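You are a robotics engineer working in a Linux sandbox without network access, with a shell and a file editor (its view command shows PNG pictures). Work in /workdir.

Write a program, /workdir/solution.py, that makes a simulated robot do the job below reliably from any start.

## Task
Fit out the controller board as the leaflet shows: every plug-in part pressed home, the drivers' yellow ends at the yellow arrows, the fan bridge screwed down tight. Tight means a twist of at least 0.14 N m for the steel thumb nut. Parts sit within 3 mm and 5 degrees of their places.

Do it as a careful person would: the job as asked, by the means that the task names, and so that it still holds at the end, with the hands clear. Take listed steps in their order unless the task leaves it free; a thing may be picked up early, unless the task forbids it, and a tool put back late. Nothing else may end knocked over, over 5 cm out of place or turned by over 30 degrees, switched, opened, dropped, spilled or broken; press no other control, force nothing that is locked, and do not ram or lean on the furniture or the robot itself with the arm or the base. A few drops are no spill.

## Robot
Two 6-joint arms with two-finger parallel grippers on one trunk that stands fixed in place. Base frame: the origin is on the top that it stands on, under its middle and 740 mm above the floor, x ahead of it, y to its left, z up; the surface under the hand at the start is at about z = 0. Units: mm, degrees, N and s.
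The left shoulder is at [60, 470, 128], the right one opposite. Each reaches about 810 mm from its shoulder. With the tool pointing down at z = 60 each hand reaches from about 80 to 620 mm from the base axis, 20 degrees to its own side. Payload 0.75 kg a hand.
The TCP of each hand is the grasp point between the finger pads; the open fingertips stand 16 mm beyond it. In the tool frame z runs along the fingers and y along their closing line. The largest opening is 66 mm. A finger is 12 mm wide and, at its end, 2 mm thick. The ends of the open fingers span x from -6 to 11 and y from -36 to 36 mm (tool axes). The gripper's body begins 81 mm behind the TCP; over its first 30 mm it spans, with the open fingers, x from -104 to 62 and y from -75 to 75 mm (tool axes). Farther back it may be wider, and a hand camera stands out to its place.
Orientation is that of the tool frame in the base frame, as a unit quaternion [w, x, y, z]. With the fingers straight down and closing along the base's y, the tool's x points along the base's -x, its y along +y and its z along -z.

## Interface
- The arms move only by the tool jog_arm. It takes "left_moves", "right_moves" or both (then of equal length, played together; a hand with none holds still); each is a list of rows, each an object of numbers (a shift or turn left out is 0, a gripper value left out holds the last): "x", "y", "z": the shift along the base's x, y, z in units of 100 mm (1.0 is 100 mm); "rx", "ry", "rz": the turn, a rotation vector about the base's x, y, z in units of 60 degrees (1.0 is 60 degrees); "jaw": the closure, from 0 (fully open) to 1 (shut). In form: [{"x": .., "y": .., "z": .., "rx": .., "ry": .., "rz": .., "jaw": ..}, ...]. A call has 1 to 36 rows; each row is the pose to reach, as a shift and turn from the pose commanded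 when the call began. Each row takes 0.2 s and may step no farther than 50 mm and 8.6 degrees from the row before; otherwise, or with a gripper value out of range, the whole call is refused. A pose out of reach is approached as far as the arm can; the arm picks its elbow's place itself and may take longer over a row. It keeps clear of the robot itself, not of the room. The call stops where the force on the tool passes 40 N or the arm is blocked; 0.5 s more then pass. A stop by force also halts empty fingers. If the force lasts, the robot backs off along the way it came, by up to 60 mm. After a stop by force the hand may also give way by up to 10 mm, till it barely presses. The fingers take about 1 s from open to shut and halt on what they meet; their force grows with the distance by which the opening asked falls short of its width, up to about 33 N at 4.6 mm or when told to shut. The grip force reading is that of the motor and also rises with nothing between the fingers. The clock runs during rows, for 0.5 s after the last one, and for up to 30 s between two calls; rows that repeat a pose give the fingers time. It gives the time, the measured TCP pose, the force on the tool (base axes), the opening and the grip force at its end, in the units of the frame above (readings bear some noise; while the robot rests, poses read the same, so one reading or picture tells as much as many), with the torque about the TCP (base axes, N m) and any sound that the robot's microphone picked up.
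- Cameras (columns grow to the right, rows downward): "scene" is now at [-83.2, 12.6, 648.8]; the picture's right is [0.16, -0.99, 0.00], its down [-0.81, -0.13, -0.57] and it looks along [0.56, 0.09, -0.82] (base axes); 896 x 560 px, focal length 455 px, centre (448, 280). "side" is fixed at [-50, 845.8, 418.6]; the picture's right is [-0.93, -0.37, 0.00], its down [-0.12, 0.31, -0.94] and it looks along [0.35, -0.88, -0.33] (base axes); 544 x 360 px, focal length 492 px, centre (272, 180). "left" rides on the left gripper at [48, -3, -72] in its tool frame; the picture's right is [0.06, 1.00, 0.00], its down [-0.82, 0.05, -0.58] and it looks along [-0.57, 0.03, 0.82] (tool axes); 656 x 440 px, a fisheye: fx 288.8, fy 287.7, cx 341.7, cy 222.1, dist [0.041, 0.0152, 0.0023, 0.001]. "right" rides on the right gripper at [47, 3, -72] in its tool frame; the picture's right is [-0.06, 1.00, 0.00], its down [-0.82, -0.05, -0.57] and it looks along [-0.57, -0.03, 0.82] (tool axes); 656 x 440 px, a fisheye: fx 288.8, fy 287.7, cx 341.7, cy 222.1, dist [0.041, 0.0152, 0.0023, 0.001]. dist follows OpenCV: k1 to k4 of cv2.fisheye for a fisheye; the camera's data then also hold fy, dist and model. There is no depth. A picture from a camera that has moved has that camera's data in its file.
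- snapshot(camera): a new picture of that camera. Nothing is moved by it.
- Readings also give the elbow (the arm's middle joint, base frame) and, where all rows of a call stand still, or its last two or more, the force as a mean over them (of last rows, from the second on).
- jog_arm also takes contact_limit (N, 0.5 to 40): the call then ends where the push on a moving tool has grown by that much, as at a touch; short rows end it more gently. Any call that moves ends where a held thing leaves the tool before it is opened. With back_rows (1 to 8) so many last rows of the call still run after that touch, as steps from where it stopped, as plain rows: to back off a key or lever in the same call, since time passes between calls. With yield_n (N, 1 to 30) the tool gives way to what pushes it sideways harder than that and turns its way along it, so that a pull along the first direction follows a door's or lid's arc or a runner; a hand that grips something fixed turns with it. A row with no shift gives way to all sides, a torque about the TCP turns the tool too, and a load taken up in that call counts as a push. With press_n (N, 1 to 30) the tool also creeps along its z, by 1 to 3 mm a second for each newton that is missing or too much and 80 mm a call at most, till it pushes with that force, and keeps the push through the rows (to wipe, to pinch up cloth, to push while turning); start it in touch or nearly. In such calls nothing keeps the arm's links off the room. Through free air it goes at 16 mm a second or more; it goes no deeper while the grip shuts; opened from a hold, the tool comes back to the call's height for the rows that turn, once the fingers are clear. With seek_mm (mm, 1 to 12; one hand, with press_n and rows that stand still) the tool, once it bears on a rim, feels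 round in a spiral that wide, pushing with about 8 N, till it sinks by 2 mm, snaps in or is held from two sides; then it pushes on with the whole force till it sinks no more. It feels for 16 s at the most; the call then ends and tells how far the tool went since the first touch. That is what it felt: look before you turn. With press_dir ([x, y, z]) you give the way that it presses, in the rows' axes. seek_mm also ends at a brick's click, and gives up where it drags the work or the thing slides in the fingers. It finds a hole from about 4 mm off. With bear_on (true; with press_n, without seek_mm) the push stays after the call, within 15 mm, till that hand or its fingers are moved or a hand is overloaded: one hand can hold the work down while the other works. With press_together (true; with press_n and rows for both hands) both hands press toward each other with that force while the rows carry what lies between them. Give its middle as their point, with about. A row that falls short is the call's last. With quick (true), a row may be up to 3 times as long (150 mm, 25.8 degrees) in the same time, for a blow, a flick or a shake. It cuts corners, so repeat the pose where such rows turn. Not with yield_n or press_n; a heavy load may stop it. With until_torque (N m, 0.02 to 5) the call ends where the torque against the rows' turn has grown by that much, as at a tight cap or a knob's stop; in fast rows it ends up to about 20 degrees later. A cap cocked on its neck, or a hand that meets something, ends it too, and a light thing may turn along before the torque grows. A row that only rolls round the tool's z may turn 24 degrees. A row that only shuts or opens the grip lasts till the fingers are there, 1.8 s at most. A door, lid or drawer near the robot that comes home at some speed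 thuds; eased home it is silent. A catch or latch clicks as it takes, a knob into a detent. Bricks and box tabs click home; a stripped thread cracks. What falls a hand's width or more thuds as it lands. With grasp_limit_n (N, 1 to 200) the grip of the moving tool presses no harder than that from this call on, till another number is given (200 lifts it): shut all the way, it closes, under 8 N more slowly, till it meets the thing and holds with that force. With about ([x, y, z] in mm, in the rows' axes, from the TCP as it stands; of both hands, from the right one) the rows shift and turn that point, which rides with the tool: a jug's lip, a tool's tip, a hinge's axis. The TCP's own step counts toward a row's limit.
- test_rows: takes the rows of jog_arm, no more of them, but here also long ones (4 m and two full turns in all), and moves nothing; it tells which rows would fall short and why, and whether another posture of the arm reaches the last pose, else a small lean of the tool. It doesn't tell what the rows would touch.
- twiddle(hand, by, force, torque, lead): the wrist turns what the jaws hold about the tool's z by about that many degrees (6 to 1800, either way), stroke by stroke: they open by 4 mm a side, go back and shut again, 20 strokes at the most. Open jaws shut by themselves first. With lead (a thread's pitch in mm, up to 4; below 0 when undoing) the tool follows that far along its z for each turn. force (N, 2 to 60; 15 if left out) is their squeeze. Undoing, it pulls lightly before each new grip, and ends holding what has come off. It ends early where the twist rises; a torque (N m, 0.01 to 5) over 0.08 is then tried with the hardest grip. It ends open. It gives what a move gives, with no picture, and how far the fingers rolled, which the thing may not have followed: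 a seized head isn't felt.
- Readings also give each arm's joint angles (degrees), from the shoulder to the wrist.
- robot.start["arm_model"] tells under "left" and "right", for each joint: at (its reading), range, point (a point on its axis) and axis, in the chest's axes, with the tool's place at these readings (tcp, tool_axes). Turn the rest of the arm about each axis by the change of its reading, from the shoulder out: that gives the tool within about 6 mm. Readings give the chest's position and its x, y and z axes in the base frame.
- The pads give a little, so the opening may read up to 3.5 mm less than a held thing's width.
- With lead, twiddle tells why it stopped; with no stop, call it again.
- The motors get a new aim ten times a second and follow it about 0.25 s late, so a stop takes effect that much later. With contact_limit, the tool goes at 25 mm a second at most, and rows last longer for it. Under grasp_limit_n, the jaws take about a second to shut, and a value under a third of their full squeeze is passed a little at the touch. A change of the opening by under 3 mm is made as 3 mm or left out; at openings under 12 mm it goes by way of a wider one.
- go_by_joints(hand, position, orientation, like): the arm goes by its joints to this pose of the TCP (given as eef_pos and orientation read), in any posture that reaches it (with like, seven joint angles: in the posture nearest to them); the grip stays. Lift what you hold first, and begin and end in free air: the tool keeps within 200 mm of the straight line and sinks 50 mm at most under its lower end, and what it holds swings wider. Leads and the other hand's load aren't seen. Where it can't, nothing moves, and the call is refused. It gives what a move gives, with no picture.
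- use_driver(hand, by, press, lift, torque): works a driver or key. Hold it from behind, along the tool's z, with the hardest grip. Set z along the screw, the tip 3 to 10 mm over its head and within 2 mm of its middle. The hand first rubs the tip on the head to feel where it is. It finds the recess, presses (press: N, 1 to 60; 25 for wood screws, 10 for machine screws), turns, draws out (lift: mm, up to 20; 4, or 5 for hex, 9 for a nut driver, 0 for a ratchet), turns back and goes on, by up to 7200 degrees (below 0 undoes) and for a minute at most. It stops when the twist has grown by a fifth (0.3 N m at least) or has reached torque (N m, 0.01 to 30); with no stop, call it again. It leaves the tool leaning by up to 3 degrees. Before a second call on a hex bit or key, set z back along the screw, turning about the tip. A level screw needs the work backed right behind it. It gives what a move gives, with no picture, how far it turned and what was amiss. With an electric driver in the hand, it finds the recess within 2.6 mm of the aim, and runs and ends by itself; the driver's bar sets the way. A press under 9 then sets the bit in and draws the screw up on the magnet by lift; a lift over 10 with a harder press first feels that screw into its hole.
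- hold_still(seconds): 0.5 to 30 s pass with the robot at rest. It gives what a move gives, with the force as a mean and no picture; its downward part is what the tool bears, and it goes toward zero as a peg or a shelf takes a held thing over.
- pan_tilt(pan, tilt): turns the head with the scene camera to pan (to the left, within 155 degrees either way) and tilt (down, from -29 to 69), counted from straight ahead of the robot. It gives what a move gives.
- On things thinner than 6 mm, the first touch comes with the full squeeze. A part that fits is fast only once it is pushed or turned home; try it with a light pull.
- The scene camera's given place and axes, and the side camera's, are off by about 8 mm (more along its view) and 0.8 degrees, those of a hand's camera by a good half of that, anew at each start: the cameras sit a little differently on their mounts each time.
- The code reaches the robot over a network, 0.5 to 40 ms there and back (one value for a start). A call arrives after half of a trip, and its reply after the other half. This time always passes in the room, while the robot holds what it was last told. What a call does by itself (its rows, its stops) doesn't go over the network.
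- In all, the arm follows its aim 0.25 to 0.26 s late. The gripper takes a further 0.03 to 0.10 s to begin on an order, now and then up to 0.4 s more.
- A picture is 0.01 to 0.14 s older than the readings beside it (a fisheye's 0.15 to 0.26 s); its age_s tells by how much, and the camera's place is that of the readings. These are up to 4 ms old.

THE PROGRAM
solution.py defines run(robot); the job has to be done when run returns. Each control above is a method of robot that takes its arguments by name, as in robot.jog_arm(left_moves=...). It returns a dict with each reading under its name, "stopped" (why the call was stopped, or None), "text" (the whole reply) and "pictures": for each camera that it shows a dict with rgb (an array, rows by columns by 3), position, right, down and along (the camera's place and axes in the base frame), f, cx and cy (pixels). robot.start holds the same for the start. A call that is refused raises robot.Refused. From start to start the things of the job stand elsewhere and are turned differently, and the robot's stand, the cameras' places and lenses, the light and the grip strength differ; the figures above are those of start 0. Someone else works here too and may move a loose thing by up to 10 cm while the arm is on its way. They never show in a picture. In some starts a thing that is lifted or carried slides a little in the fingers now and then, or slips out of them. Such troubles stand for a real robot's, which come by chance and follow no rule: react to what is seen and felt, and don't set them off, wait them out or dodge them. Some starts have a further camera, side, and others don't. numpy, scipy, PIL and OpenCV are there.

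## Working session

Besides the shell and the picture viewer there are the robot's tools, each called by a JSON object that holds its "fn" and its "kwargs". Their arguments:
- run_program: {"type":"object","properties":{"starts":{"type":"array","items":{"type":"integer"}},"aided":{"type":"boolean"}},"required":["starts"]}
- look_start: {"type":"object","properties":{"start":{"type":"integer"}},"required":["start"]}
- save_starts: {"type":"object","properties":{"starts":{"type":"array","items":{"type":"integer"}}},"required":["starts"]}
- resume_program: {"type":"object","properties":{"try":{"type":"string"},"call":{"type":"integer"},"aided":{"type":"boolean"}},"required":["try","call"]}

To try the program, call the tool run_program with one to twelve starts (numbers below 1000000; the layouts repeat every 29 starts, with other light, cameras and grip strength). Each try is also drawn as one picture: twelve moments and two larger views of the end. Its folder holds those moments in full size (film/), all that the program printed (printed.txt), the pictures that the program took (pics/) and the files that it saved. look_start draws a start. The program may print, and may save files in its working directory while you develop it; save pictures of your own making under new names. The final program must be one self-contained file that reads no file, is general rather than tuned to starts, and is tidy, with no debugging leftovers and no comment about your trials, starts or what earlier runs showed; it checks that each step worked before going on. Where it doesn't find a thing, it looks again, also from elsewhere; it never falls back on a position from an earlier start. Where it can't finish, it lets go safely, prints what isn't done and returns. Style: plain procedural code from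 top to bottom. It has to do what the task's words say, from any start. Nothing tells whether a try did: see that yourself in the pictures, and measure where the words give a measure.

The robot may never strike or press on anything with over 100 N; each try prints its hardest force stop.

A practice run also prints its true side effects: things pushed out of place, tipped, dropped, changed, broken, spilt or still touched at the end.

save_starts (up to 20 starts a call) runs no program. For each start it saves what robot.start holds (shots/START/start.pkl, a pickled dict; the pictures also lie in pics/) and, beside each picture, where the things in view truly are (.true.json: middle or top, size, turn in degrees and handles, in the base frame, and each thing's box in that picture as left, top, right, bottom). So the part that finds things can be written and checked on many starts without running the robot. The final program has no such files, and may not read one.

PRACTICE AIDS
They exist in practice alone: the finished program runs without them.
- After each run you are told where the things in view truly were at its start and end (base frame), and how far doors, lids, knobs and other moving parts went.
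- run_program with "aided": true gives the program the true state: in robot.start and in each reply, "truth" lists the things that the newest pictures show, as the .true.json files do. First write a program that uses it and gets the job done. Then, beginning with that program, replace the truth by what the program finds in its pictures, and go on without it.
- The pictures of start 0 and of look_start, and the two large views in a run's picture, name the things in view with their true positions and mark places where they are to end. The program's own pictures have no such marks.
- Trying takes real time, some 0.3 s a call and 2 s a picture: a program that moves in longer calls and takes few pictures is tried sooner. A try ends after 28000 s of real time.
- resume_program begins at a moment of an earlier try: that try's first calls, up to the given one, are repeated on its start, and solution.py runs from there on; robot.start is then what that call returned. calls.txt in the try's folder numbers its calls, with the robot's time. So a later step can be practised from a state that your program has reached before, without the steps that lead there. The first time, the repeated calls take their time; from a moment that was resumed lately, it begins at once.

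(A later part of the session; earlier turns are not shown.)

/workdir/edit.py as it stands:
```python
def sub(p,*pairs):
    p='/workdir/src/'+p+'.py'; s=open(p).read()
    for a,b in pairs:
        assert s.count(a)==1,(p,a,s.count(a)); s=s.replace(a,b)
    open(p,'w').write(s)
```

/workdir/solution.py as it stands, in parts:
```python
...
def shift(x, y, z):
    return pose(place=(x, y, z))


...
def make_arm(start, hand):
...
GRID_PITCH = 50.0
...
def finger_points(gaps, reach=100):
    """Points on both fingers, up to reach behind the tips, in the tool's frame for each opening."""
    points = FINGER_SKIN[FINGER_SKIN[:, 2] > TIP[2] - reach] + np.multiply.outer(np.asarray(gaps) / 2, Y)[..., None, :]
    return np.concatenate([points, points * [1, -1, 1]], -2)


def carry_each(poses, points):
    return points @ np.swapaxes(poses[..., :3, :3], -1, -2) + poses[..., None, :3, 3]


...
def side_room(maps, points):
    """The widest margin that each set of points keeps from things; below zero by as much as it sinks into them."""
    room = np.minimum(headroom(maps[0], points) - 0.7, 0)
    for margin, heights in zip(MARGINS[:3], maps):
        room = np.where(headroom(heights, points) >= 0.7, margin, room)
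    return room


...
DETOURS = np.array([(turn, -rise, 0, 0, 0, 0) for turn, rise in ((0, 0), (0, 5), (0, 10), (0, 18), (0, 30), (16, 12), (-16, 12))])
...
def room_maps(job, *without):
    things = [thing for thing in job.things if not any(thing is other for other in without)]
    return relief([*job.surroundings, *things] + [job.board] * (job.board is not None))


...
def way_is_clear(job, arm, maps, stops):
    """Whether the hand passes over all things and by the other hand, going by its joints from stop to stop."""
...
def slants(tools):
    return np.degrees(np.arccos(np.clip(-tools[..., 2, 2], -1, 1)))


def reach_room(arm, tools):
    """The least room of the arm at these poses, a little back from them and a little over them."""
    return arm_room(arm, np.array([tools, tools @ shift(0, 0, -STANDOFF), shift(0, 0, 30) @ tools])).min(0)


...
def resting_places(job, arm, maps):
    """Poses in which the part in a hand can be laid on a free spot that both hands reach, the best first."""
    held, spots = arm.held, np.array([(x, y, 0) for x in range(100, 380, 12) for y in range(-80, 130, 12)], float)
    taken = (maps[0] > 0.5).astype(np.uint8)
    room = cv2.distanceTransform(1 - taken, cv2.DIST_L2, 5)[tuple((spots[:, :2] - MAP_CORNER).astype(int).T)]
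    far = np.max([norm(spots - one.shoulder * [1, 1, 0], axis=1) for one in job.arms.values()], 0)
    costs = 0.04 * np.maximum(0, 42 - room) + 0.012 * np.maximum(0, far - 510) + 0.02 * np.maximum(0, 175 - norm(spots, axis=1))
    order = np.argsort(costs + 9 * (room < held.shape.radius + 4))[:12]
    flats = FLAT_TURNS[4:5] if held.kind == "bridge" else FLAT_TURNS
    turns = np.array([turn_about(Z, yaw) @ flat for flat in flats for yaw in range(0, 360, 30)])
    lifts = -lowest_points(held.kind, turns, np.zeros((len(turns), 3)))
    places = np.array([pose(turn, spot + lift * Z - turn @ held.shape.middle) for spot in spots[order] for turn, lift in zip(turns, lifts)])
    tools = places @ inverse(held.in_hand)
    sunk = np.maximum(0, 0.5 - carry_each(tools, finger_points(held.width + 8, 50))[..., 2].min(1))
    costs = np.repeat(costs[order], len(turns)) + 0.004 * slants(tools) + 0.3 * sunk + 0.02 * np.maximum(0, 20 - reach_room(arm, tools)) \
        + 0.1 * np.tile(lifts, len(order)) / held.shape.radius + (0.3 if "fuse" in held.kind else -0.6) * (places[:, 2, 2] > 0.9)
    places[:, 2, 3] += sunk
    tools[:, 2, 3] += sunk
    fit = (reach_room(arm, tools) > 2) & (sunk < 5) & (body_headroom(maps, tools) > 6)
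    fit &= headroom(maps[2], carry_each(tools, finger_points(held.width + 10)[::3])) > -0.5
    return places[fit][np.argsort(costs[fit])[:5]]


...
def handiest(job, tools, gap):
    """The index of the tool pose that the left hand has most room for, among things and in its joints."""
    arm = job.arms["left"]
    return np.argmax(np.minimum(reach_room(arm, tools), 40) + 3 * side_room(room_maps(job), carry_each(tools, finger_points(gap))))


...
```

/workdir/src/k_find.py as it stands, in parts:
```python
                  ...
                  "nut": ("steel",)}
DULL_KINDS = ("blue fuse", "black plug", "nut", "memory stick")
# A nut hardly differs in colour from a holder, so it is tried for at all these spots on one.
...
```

```bash
cd /workdir; grep -n -A2 "^TELLING_PAINTS" src/k_find.py; grep -n -A3 "return Record(robot=robot" src/o_run.py; grep -n -A2 "costs = np.repeat(costs\[order\]" src/l_plan.py; grep -n -B1 -A3 "view.pose = max((shift" src/g_look.py; cat src/k_survey.py src/j_travel.py
```

```text
143:TELLING_PAINTS = {"driver": ("navy", "purple", "yellow", "gold"), "red fuse": ("red",), "blue fuse": ("blue",),
144-                  "relay": ("grey",),
145-                  "memory stick": ("cream",), "green plug": ("green",), "orange plug": ("orange",), "black plug": ("black",),
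146:    return Record(robot=robot, arms={hand: make_arm(robot.start, hand) for hand in ("left", "right")},
147-                  reply=robot.start, grid=None,
148-                  board=None, surroundings=[], things=[], fitted=[], tasks=[], troubles=[], free_spots=[], phantoms=[], surveys=0,
149-                  jams=0, lost_at=None)
165:    costs = np.repeat(costs[order],
166-                      len(turns)) + 0.004 * slants(tools) + 0.3 * sunk + 0.02 * np.maximum(0, 20 - reach_room(arm, tools)) \
167-        + 0.1 * np.tile(lifts, len(order)) / held.shape.radius + (0.3 if "fuse" in held.kind else -0.6) * (places[:, 2, 2] > 0.9)
42-        if board is not None:
43:            view.pose = max((shift(x, y, 0) @ view.pose for x in (0, -GRID_PITCH, GRID_PITCH)
44-                             for y in (0, -GRID_PITCH, GRID_PITCH)),
45-                            key=lambda camera: edges_met(Record(**{**vars(view), "pose": camera}), board))
46-        marks = grid_marks(view)


# ---------------------------------------------------------------- surveying the work place

# Where each hand looks in the survey, from the board's middle, and toward which heading.
SURVEY = {"left": [(0, 0, 0), (140, 170, 50), (20, 190, 100), (-130, 130, 60), (-30, 120, -130), (-150, -20, -170),
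                   (-40, -120, -100), (110, -70, -50), (150, 60, 10), (10, 20, -90)],
          "right": [(0, -150, 90), (-140, -170, 160), (-30, -130, 170), (130, -180, 50), (120, -210, -10), (-100, -200, -60),
                    (10, -190, 10)]}


def glance(job):
    """The board's place as the head's camera shows it. The arms are lifted aside first."""
    for arm in job.arms.values():
        follow(job, arm, [arm.home])
    take_reply(job, job.robot.pan_tilt(pan=22, tilt=58))
    take_reply(job, job.robot.hold_still(seconds=0.5))
    picture = job.robot.snapshot(camera="scene")["pictures"]["scene"]
    return place_of_board([make_view(picture, read_camera(picture))])


def survey(job, arm, place, turn):
    """Views of the mat from high above, each turned by so many degrees from its usual heading."""
    maps = relief([*job.surroundings, obstacle([box((-300, 230), (-320, 400), (0, 70), "mat")], place),
                   obstacle(leaflet_solids(), place @ shift(185, 0, 0))])
    views = [look_at(job, arm, maps, carry(place, (x, y, 0)), 230, heading + turn) for x, y, heading in SURVEY[arm.hand]]
    go_home(job, arm, maps)
    return [view for view in views if view and view.marks_met[0] > 0.6 * view.marks_met[1]]


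def first_survey(job):
    """Calibrates both arms and finds the board. Returns the views."""
    place, views = glance(job), []
    job.surroundings = surroundings(job, place)
    for arm in job.arms.values():
        own = survey(job, arm, place, 0)
        find_fingers(arm, own[-5:])
        views += own
        job.board = best_fit([make_thing("board", place_of_board(views))], views, [], ON_THE_MAT)
    job.surroundings = surroundings(job, job.board.pose)
    return views


def take_stock(job, views):
    """Makes the list of things anew: the fitted parts, and the fixtures and loose parts that the views show."""
    job.things = job.fitted + find_fixtures(job, views)
    wanted = [kind for kind, _ in job.tasks]
    for thing in job.fitted:
        wanted.remove(thing.kind)
    job.things += find_parts(job, views, wanted)
    log(job, "stock", [(thing.kind, round(getattr(thing, "trust", 0), 2), check(job, thing)) for thing in job.things if thing.kind in PART_SOLIDS])  # dev


# ---------------------------------------------------------------- getting from place to place

UPRIGHT_WRIST = np.array([0, 0, 0, 0, 60, 0])
DETOURS = np.array([(turn, -rise, 0, 0, 0, 0) for turn, rise in ((0, 0), (0, 5), (0, 10), (0, 18), (0, 30), (16, 12), (-16, 12))])


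def obstacle(solids, place):
    return Record(kind="obstacle", pose=place, shape=Record(firm=solids, bulk=planes_of(solids)))


def ramp(xs, ys, zs, inset):
    return loft(box(xs, ys, zs, "paper").lower,
                box(np.add(xs, (inset, -inset)), np.add(ys, (inset, -inset)), zs, "paper").upper, "paper")


def surroundings(job, board):
    """What the hands keep away from without looking: the robot itself and all that lies beside the board's work place."""
    robot = [cylinder(0, 0, 54, (0, 30), "black"), cylinder(0, 0, 36, (0, 150), "black"),
             loft(box((-150, 32), (-28, 28), (110, 110), "black").lower,
                  box((-150, -140), (-28, 28), (560, 560), "black").lower, "black")]
    for arm in job.arms.values():
        robot += [cylinder(*arm.shoulder[:2], 104, (0, 25), "black"), cylinder(*arm.shoulder[:2], 60, (0, 175), "black")]
    beside = [ramp((-90, 100), (-600, -297), (0, 50), 8), ramp((-180, -60), (-600, -286), (0, 40), 10),
              box((-200, 222), (365, 600), (0, 35), "paper"), box((-60, 50), (390, 520), (0, 108), "paper")]
    return [obstacle(robot, np.eye(4)), obstacle(beside, board), obstacle(leaflet_solids(), board @ shift(192, 450, 0))]


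def room_maps(job, *without):
    things = [thing for thing in job.things if not any(thing is other for other in without)]
    return relief([*job.surroundings, *things] + [job.board] * (job.board is not None))


def carried_points(arm):
    return carry(arm.held.in_hand, arm.held.shape.edges.points[::6]) if arm.held else np.zeros((0, 3))


def way_is_clear(job, arm, maps, stops):
    """Whether the hand passes over all things and by the other hand, going by its joints from stop to stop."""
    path = np.concatenate([np.linspace(a, b, int(np.abs((b - a) / [2, 2, 2, 4, 4, 8]).max()) + 2)
                           for a, b in zip(stops, stops[1:])])
    tools = np.array([model_camera(arm, joints)[0] for joints in path]) @ arm.grip
    other = other_arm(job, arm)
    berth = 10 + np.minimum(18, 0.2 * np.min([norm(tools[:, :3, 3] - end[:3, 3], axis=1) for end in tools[[0, -1]]], 0))
    rooms = np.minimum(bodies_apart(tool_at(other), tools), forearm_apart(other, tools)) - berth
    rooms = np.minimum(rooms, hand_headroom(maps, tools, arm.gap, carried_points(arm)))
    near = norm(tools[:, :3, 3] - tool_at(other)[:3, 3], axis=1) < 160
    if near.any():
        rooms[near] = np.minimum(rooms[near],
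                                 hands_apart(tool_at(other), other.gap, tools[near], np.full(near.sum(), arm.gap), 100) - 14)
    leaving = norm(tools[:, :3, 3] - tools[0, :3, 3], axis=1) < 25
    for bump in arm.bumps:
        rooms[~leaving & (np.abs(path - bump)[:, :3].max(1) < 3)] = -1
    return (rooms > np.where(leaving, min(rooms[0] - 2, 3), 3)).all()


def route(job, arm, maps, goal):
    """Stops on a clear way to these joints, or None. The shoulder lifts and turns the arm as far as is needed."""
    ends = arm.joints, goal
    detours = [[detour for detour in DETOURS if way_is_clear(job, arm, maps, [end, end + detour][::order])]
               for end, order in zip(ends, (1, -1))] \
        if not way_is_clear(job, arm, maps, ends) else [DETOURS[:1]] * 2
    for pair in sorted(itertools.product(*detours), key=lambda pair: np.abs(pair).sum())[:60]:
        stops = [end + detour for end, detour in zip(ends, pair) if detour.any()] + [goal]
        if way_is_clear(job, arm, maps, [arm.joints, *stops]):
            return stops


def travel(job, arm, maps, goal):
    """Takes an arm to these joints by a clear way, sending the other one home if it is in the way."""
    if not np.isfinite(goal).all():
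        return False
    stops, other = route(job, arm, maps, goal), other_arm(job, arm)
    if stops is None and not other.held and np.abs(other.joints - other.home).max() > 5:
        go_home(job, other, maps)
        stops = route(job, arm, maps, goal)
    return stops is not None and follow(job, arm, stops)


def follow(job, arm, stops):
    """Goes from stop to stop. Where the arm meets something, it notes the spot and goes back. Returns whether it arrived."""
    for joints in stops:
        first = arm.joints
        if not swing(job, arm, joints, rest=joints is stops[-1]):
            arm.bumps.append(arm.joints)
            swing(job, arm, first)
            return False
    return True


def go_home(job, arm, maps):
    stops = route(job, arm, maps, arm.home)
    return stops is not None and follow(job, arm, stops)


def viewing_poses(arm, target, reach, headings, slopes, raised=15):
    """The tool poses at which the camera sees target from this far, raised degrees above the picture's middle.

    It looks toward each heading (degrees about z), each slope (degrees) away from straight down."""
    turns = np.array([turn_about(Z, heading) @ turn_about(Y, -slope) @ frame(-Z, Y) for heading in headings for slope in slopes])
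    return np.array([pose(turn @ turn_about(X, -raised), target - reach * turn[:, 2]) for turn in turns]) @ arm.grip


def look_at(job, arm, maps, target, reach, heading, slope=20, earlier=()):
    """A view of target from about this side, unlike some earlier ones, or None if the hand cannot get there."""
    turns, leans = np.linspace(-40, 40, 5), np.array([0, -8, 8, -16, 16, 26])
    tools = viewing_poses(arm, target, reach, heading + turns, slope + leans)
    joints = joints_to(arm, tools, UPRIGHT_WRIST)
    costs = np.add.outer(np.abs(turns), 1.5 * np.abs(leans)).ravel()
    costs[(arm_room(arm, tools) < 3) | (hand_headroom(maps, tools, arm.gap, carried_points(arm)) < 8)] = np.inf
    for view in earlier:
        costs[norm(unit((tools @ arm.mount)[:, :3, 3] - target) - unit(view.pose[:3, 3] - target), axis=1) < 0.25] = np.inf
    for index in np.argsort(costs)[:3]:
        if costs[index] < np.inf and travel(job, arm, maps, joints[index]):
            return look(job, arm)
```

```bash
cd /workdir; python3 - <<'E'
from edit import sub
import re
s=open('src/k_find.py').read()
a=s.index('TELLING_PAINTS = '); b=s.index('DULL_KINDS = ')
s=s[:a]+'''TELLING_PAINTS = {"driver": ("navy", "purple", "yellow", "gold"), "red fuse": ("red",), "blue fuse": ("blue",),
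                  "relay": ("grey",), "memory stick": ("cream",), "green plug": ("green",), "orange plug": ("orange",),
                  "black plug": ("black",), "nut": ("steel",)}
'''+s[b:]
open('src/k_find.py','w').write(s)
sub('o_run',('''    return Record(robot=robot, arms={hand: make_arm(robot.start, hand) for hand in ("left", "right")},
                  reply=robot.start, grid=None,
                  board=None, surroundings=[], things=[], fitted=[], tasks=[], troubles=[], free_spots=[], phantoms=[], surveys=0,
                  jams=0, lost_at=None)''','''    arms = {hand: make_arm(robot.start, hand) for hand in ("left", "right")}
    return Record(robot=robot, arms=arms, reply=robot.start, grid=None, board=None, surroundings=[], things=[], fitted=[],
                  tasks=[], troubles=[], free_spots=[], phantoms=[], surveys=0, jams=0, lost_at=None)'''))
sub('l_plan',('''    costs = np.repeat(costs[order],
                      len(turns)) + 0.004 * slants(tools) + 0.3 * sunk + 0.02 * np.maximum(0, 20 - reach_room(arm, tools)) \\
        + 0.1 * np.tile(lifts, len(order)) / held.shape.radius + (0.3 if "fuse" in held.kind else -0.6) * (places[:, 2, 2] > 0.9)
''','''    costs = np.repeat(costs[order], len(turns)) + 0.004 * slants(tools) + 0.3 * sunk
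    costs += 0.02 * np.maximum(0, 20 - reach_room(arm, tools)) + 0.1 * np.tile(lifts, len(order)) / held.shape.radius
    costs += (0.3 if "fuse" in held.kind else -0.6) * (places[:, 2, 2] > 0.9)
'''))
sub('g_look',('''            view.pose = max((shift(x, y, 0) @ view.pose for x in (0, -GRID_PITCH, GRID_PITCH)
                             for y in (0, -GRID_PITCH, GRID_PITCH)),
''','''            view.pose = max((shift(x, y, 0) @ view.pose for x, y in itertools.product((0, -GRID_PITCH, GRID_PITCH), repeat=2)),
'''))
sub('n_fit',('''    return np.argmax(np.minimum(reach_room(arm, tools), 40) + 3
                     * side_room(room_maps(job), carry_each(tools, finger_points(gap))))''','''    among_things = side_room(room_maps(job), carry_each(tools, finger_points(gap)))
    return np.argmax(np.minimum(reach_room(arm, tools), 40) + 3 * among_things)'''))
sub('j_travel',('''    ends = arm.joints, goal
    detours = [[detour for detour in DETOURS if way_is_clear(job, arm, maps, [end, end + detour][::order])]
               for end, order in zip(ends, (1, -1))] \\
        if not way_is_clear(job, arm, maps, ends) else [DETOURS[:1]] * 2
''','''    ends = arm.joints, goal
    if way_is_clear(job, arm, maps, ends):
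        return [goal]
    detours = [[detour for detour in DETOURS if way_is_clear(job, arm, maps, [end, end + detour][::order])]
               for end, order in zip(ends, (1, -1))]
'''))
E
python3 build.py; awk 'length>130' solution.py; cat > lint.py <<'E'
import ast,builtins,symtable,sys
src=open('/workdir/solution.py').read(); t=ast.parse(src)
top=symtable.symtable(src,'s','exec'); G={s.get_name() for s in top.get_symbols() if s.is_assigned() or s.is_imported() or s.is_namespace()}|set(dir(builtins))
used=set()
def walk(tb):
    for s in tb.get_symbols():
        if s.is_referenced() and (s.is_global() or tb is top):
            used.add(s.get_name())
            if s.get_name() not in G: print('UNDEFINED',tb.get_name(),s.get_name())
    for c in tb.get_children(): walk(c)
walk(top)
print('unused globals',[g for g in G-set(dir(builtins))-used])
for f in t.body:
    if isinstance(f,ast.FunctionDef):
        st={n.id for n in ast.walk(f) if isinstance(n,ast.Name) and isinstance(n.ctx,ast.Store)}|{a.arg for a in f.args.args}
        ld={n.id for n in ast.walk(f) if isinstance(n,ast.Name) and isinstance(n.ctx,ast.Load)}|{n.target.id for n in ast.walk(f) if isinstance(n,ast.AugAssign) and isinstance(n.target,ast.Name)}
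        if st-ld-{'_'}: print('unused local',f.name,st-ld-{'_'})
stores={n.attr for n in ast.walk(t) if isinstance(n,ast.Attribute) and isinstance(n.ctx,ast.Store)}|{k.arg for n in ast.walk(t) if isinstance(n,ast.Call) and getattr(n.func,'id','')=='Record' for k in n.keywords if k.arg}
loads={n.attr for n in ast.walk(t) if isinstance(n,ast.Attribute) and isinstance(n.ctx,ast.Load)}
print('unread fields',stores-loads)
E
python3 lint.py; grep -n -B3 -A1 '# dev$' src/*.py | grep -E '^[^ ]+-[0-9]+-.*:$' | head -40; timeout 100 python3 -c "
import time; t=time.time()
import solution; print('import ok %.1f'%(time.time()-t))"
```

```text
2769 lines; longest 130
LEFTOVER 576     light = cv2.remap(np.log(0.6 * red + 0.4 * green), pixels, None, cv2.INTER_LINEAR)
LEFTOVER 758     return np.log(np.clip(PAINT_TABLE[paint, cells] / background, 0.08, 12))
unused globals ['face_samples', 'run', 'make_shape', 'plug_solids']
unused local grid_marks {'blue'}
unread fields set()
src/h_move.py-39-        if reply["stopped"] or "press_n" in options:
src/h_move.py-77-    elif rest and not reply["stopped"]:
src/h_move.py-131-    for _ in range(tries):
src/h_move.py-133-        if norm(tip_miss(arm, tool)) < within and angle_between(tool_at(arm), tool) < 0.5 + within / 2:
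src/h_move.py-137-        if stopped or (norm(before) > 3 and tip_miss(arm, tool) @ before > 0.9 * before @ before and before @ tool[:3, 2] < -2):
src/k_find.py-247-                    and not overlaps(thing, [t for t in known + found if t.kind in PART_SOLIDS]) and not is_phantom(job, thing):
src/k_survey.py-48-    for thing in job.fitted:
src/m_act.py-65-        if goal is not None and thing.kind != "bridge" and not upside_down:
src/m_act.py-68-        if found.trust > (0.05 if goal is None else 0.01):
src/m_act.py-81-    if len(views) > 1:
src/m_act.py-114-        if turned.met > found.met + 0.1:
src/m_act.py-118-    if found.met < 0.25:
src/m_act.py-169-                and travel(job, arm, maps, joints_to(arm, start, UPRIGHT_WRIST)):
src/m_act.py-195-    for back in (11, 0):
src/m_act.py-199-        if thing.met < 0.16:
src/m_act.py-204-        if not (glide(job, arm, tool, 8 if back else 2.5, touching=not back) and settle(job, arm, tool, 0.6, 3)):
src/m_act.py-208-    if norm(tip_miss(arm, tool) @ tool[:3, :3] - Z) > 3.6:
src/m_act.py-212-    if not gap_fits(arm, grip.widths):
src/m_act.py-248-        elif withdraw(job, arm, Z) and still_holds(arm):
src/m_act.py-251-        if still_holds(arm):
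src/m_act.py-294-    if arm.held and not still_holds(arm):
src/m_act.py-309-            if still_holds(right) and travel(job, right, maps, joints_to(right, place @ giver, UPRIGHT_WRIST)):
src/m_act.py-313-                if any(joint_room(left, joints) > 0 and travel(job, left, maps, joints) for joints in stations):
src/n_fit.py-26-    for _ in range(8):
src/n_fit.py-63-        if not settle(job, arm, tool, 0.35 if height == heights[-1] else 0.8, 4) and job.reply["stopped"]:
src/n_fit.py-73-def lower(job, arm, goal, height):
src/n_fit.py-82-    if lower(job, arm, goal, rim - 4) > rim - 2 and nudge:
src/n_fit.py-85-    if part_miss(arm, goal)[2] > rim - 2:
src/n_fit.py-107-    if not line_up(job, arm, goal, (studs + 5, studs + 2, studs + 1.5)):
src/n_fit.py-117-    if not line_up(job, arm, goal, (stud + 4, stud + 1.2)):
src/n_fit.py-162-        else:
src/n_fit.py-167-        if tight:
src/n_fit.py-183-    if slants(tools[index]) < (12 if arm.held.kind == "nut" else 42) and room > -2 and reach_room(arm, tools[index]) > 0:
src/n_fit.py-197-        if fit(job, arm, goal) or (still_holds(arm) and not lift_out(job, arm, goal)):
src/o_run.py-46-    if right.held:
src/o_run.py-47-        if not hand_over(job, fitting_grips(job, room_maps(job), kind, goals)):
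src/o_run.py-62-    if plan is None:
src/o_run.py-68-    if not take_up(job, plan.arm, thing, plan.pick):
src/o_run.py-83-    if found is None:
src/o_run.py-90-def do_task(job, kind, goals):
import ok 0.7
```

```bash
cd /workdir; grep -n "face_samples" src/*.py; sed -i 's/^\(    \)red, green, blue = \(.*\)$/\1red, green, _ = \2/' src/d_grid.py; grep -n "red, green" src/d_grid.py; grep -n "blue" src/d_grid.py; python3 build.py; python3 lint.py; grep -n -i -E "# .*(start [0-9]|run [0-9]|trial|layout|earlier run|debug)" solution.py; grep -n "print(" solution.py; cp solution.py /tmp/sol_039.py; cp -r src /tmp/src_g
```

```text
src/a_geometry.py:131:def face_samples(face, spacing):
9:    red, green, _ = cv2.split(blur(image, 1.5) + 2)
21:    red, green, _ = cv2.split(blur(view.sharp, 0.35) + 4)
10:    mat = (blue > 1.25 * red) & (blue < 3.6 * red) & (green > 1.1 * red) & (blue > 1.12 * green) & (blue < 1.85 * green)
11:    return (mat & (blue > 35)).astype(np.uint8)
2769 lines; longest 130
LEFTOVER 576     light = cv2.remap(np.log(0.6 * red + 0.4 * green), pixels, None, cv2.INTER_LINEAR)
LEFTOVER 758     return np.log(np.clip(PAINT_TABLE[paint, cells] / background, 0.08, 12))
UNDEFINED mat_mask blue
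unused globals ['plug_solids', 'face_samples', 'run', 'make_shape']
unread fields set()
1611:def footprint(solids, place, size, corner):
1623:        evidence = evidence * (1 - cv2.dilate(footprint(thing.shape.firm, thing.pose, evidence.shape, GROUND[0, 0]),
1628:        inside = footprint(solids, pose(turn_about(Z, yaw)), (2 * half + 1,) * 2, -half * CELL)
1665:    robot = footprint(job.surroundings[0].shape.firm, np.eye(4), allowed.shape, GROUND[0, 0])
1666:    board = footprint(job.board.shape.firm[1:2], job.board.pose, allowed.shape, GROUND[0, 0])
2053:    print(f"{job.reply['t']:5.0f} s  {news}")
2765:        print("Had to stop:", trouble)
2768:    print("Not done: " + ", ".join(undone) if undone else "The board is fitted out.")
```

```bash
cd /workdir; sed -i '9s/red, green, _ =/red, green, blue =/' src/d_grid.py; sed -n 128,142p src/a_geometry.py; python3 - <<'E'
import re
s=open('/workdir/src/a_geometry.py').read()
a=s.index('def face_samples'); b=s.index('\ndef ',a)+1
open('/workdir/src/a_geometry.py','w').write(s[:a]+s[b:])
E
diff /tmp/src_f/d_grid.py src/d_grid.py; diff /tmp/src_f/a_geometry.py src/a_geometry.py; python3 build.py; python3 lint.py; timeout 300 python3 t63.py 2>&1 | head -5 | cut -c1-250; cp solution.py /tmp/sol_039.py; rm -rf /tmp/src_g; cp -r src /tmp/src_g
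```

```text
                  middles=middles, radii=np.array([norm(c - m, axis=1).max() for c, m in zip(corners, middles)]))


def face_samples(face, spacing):
    """Points spread evenly over a face, and the area that each stands for."""
    if len(face) == 4:
        u, v = (max(1, round(norm(face[k] - face[0]) / spacing)) for k in (1, 3))
        a, b = np.meshgrid((np.arange(u) + 0.5) / u, (np.arange(v) + 0.5) / v)
        a, b = a.reshape(-1, 1), b.reshape(-1, 1)
        points = (1 - b) * ((1 - a) * face[0] + a * face[1]) + b * ((1 - a) * face[3] + a * face[2])
    else:
        middle = face.mean(0)
        rings = max(1, round(norm(face[0] - middle) / spacing))
        points = np.concatenate([middle + np.sqrt((k + 0.5) / rings) * (face - middle) for k in range(rings)])
    area = norm(np.cross(face - face[0], np.roll(face, -1, 0) - face[0]).sum(0)) / 2
21c21
<     red, green, blue = cv2.split(blur(view.sharp, 0.35) + 4)
---
>     red, green, _ = cv2.split(blur(view.sharp, 0.35) + 4)
131,145d130
< def face_samples(face, spacing):
<     """Points spread evenly over a face, and the area that each stands for."""
<     if len(face) == 4:
<         u, v = (max(1, round(norm(face[k] - face[0]) / spacing)) for k in (1, 3))
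<         a, b = np.meshgrid((np.arange(u) + 0.5) / u, (np.arange(v) + 0.5) / v)
<         a, b = a.reshape(-1, 1), b.reshape(-1, 1)
<         points = (1 - b) * ((1 - a) * face[0] + a * face[1]) + b * ((1 - a) * face[3] + a * face[2])
<     else:
<         middle = face.mean(0)
<         rings = max(1, round(norm(face[0] - middle) / spacing))
<         points = np.concatenate([middle + np.sqrt((k + 0.5) / rings) * (face - middle) for k in range(rings)])
<     area = norm(np.cross(face - face[0], np.roll(face, -1, 0) - face[0]).sum(0)) / 2
<     return points, np.full(len(points), area / len(points))
< 
< 
2754 lines; longest 130
LEFTOVER 561     light = cv2.remap(np.log(0.6 * red + 0.4 * green), pixels, None, cv2.INTER_LINEAR)
LEFTOVER 743     return np.log(np.clip(PAINT_TABLE[paint, cells] / background, 0.08, 12))
unused globals ['run', 'plug_solids', 'make_shape']
unread fields set()
```

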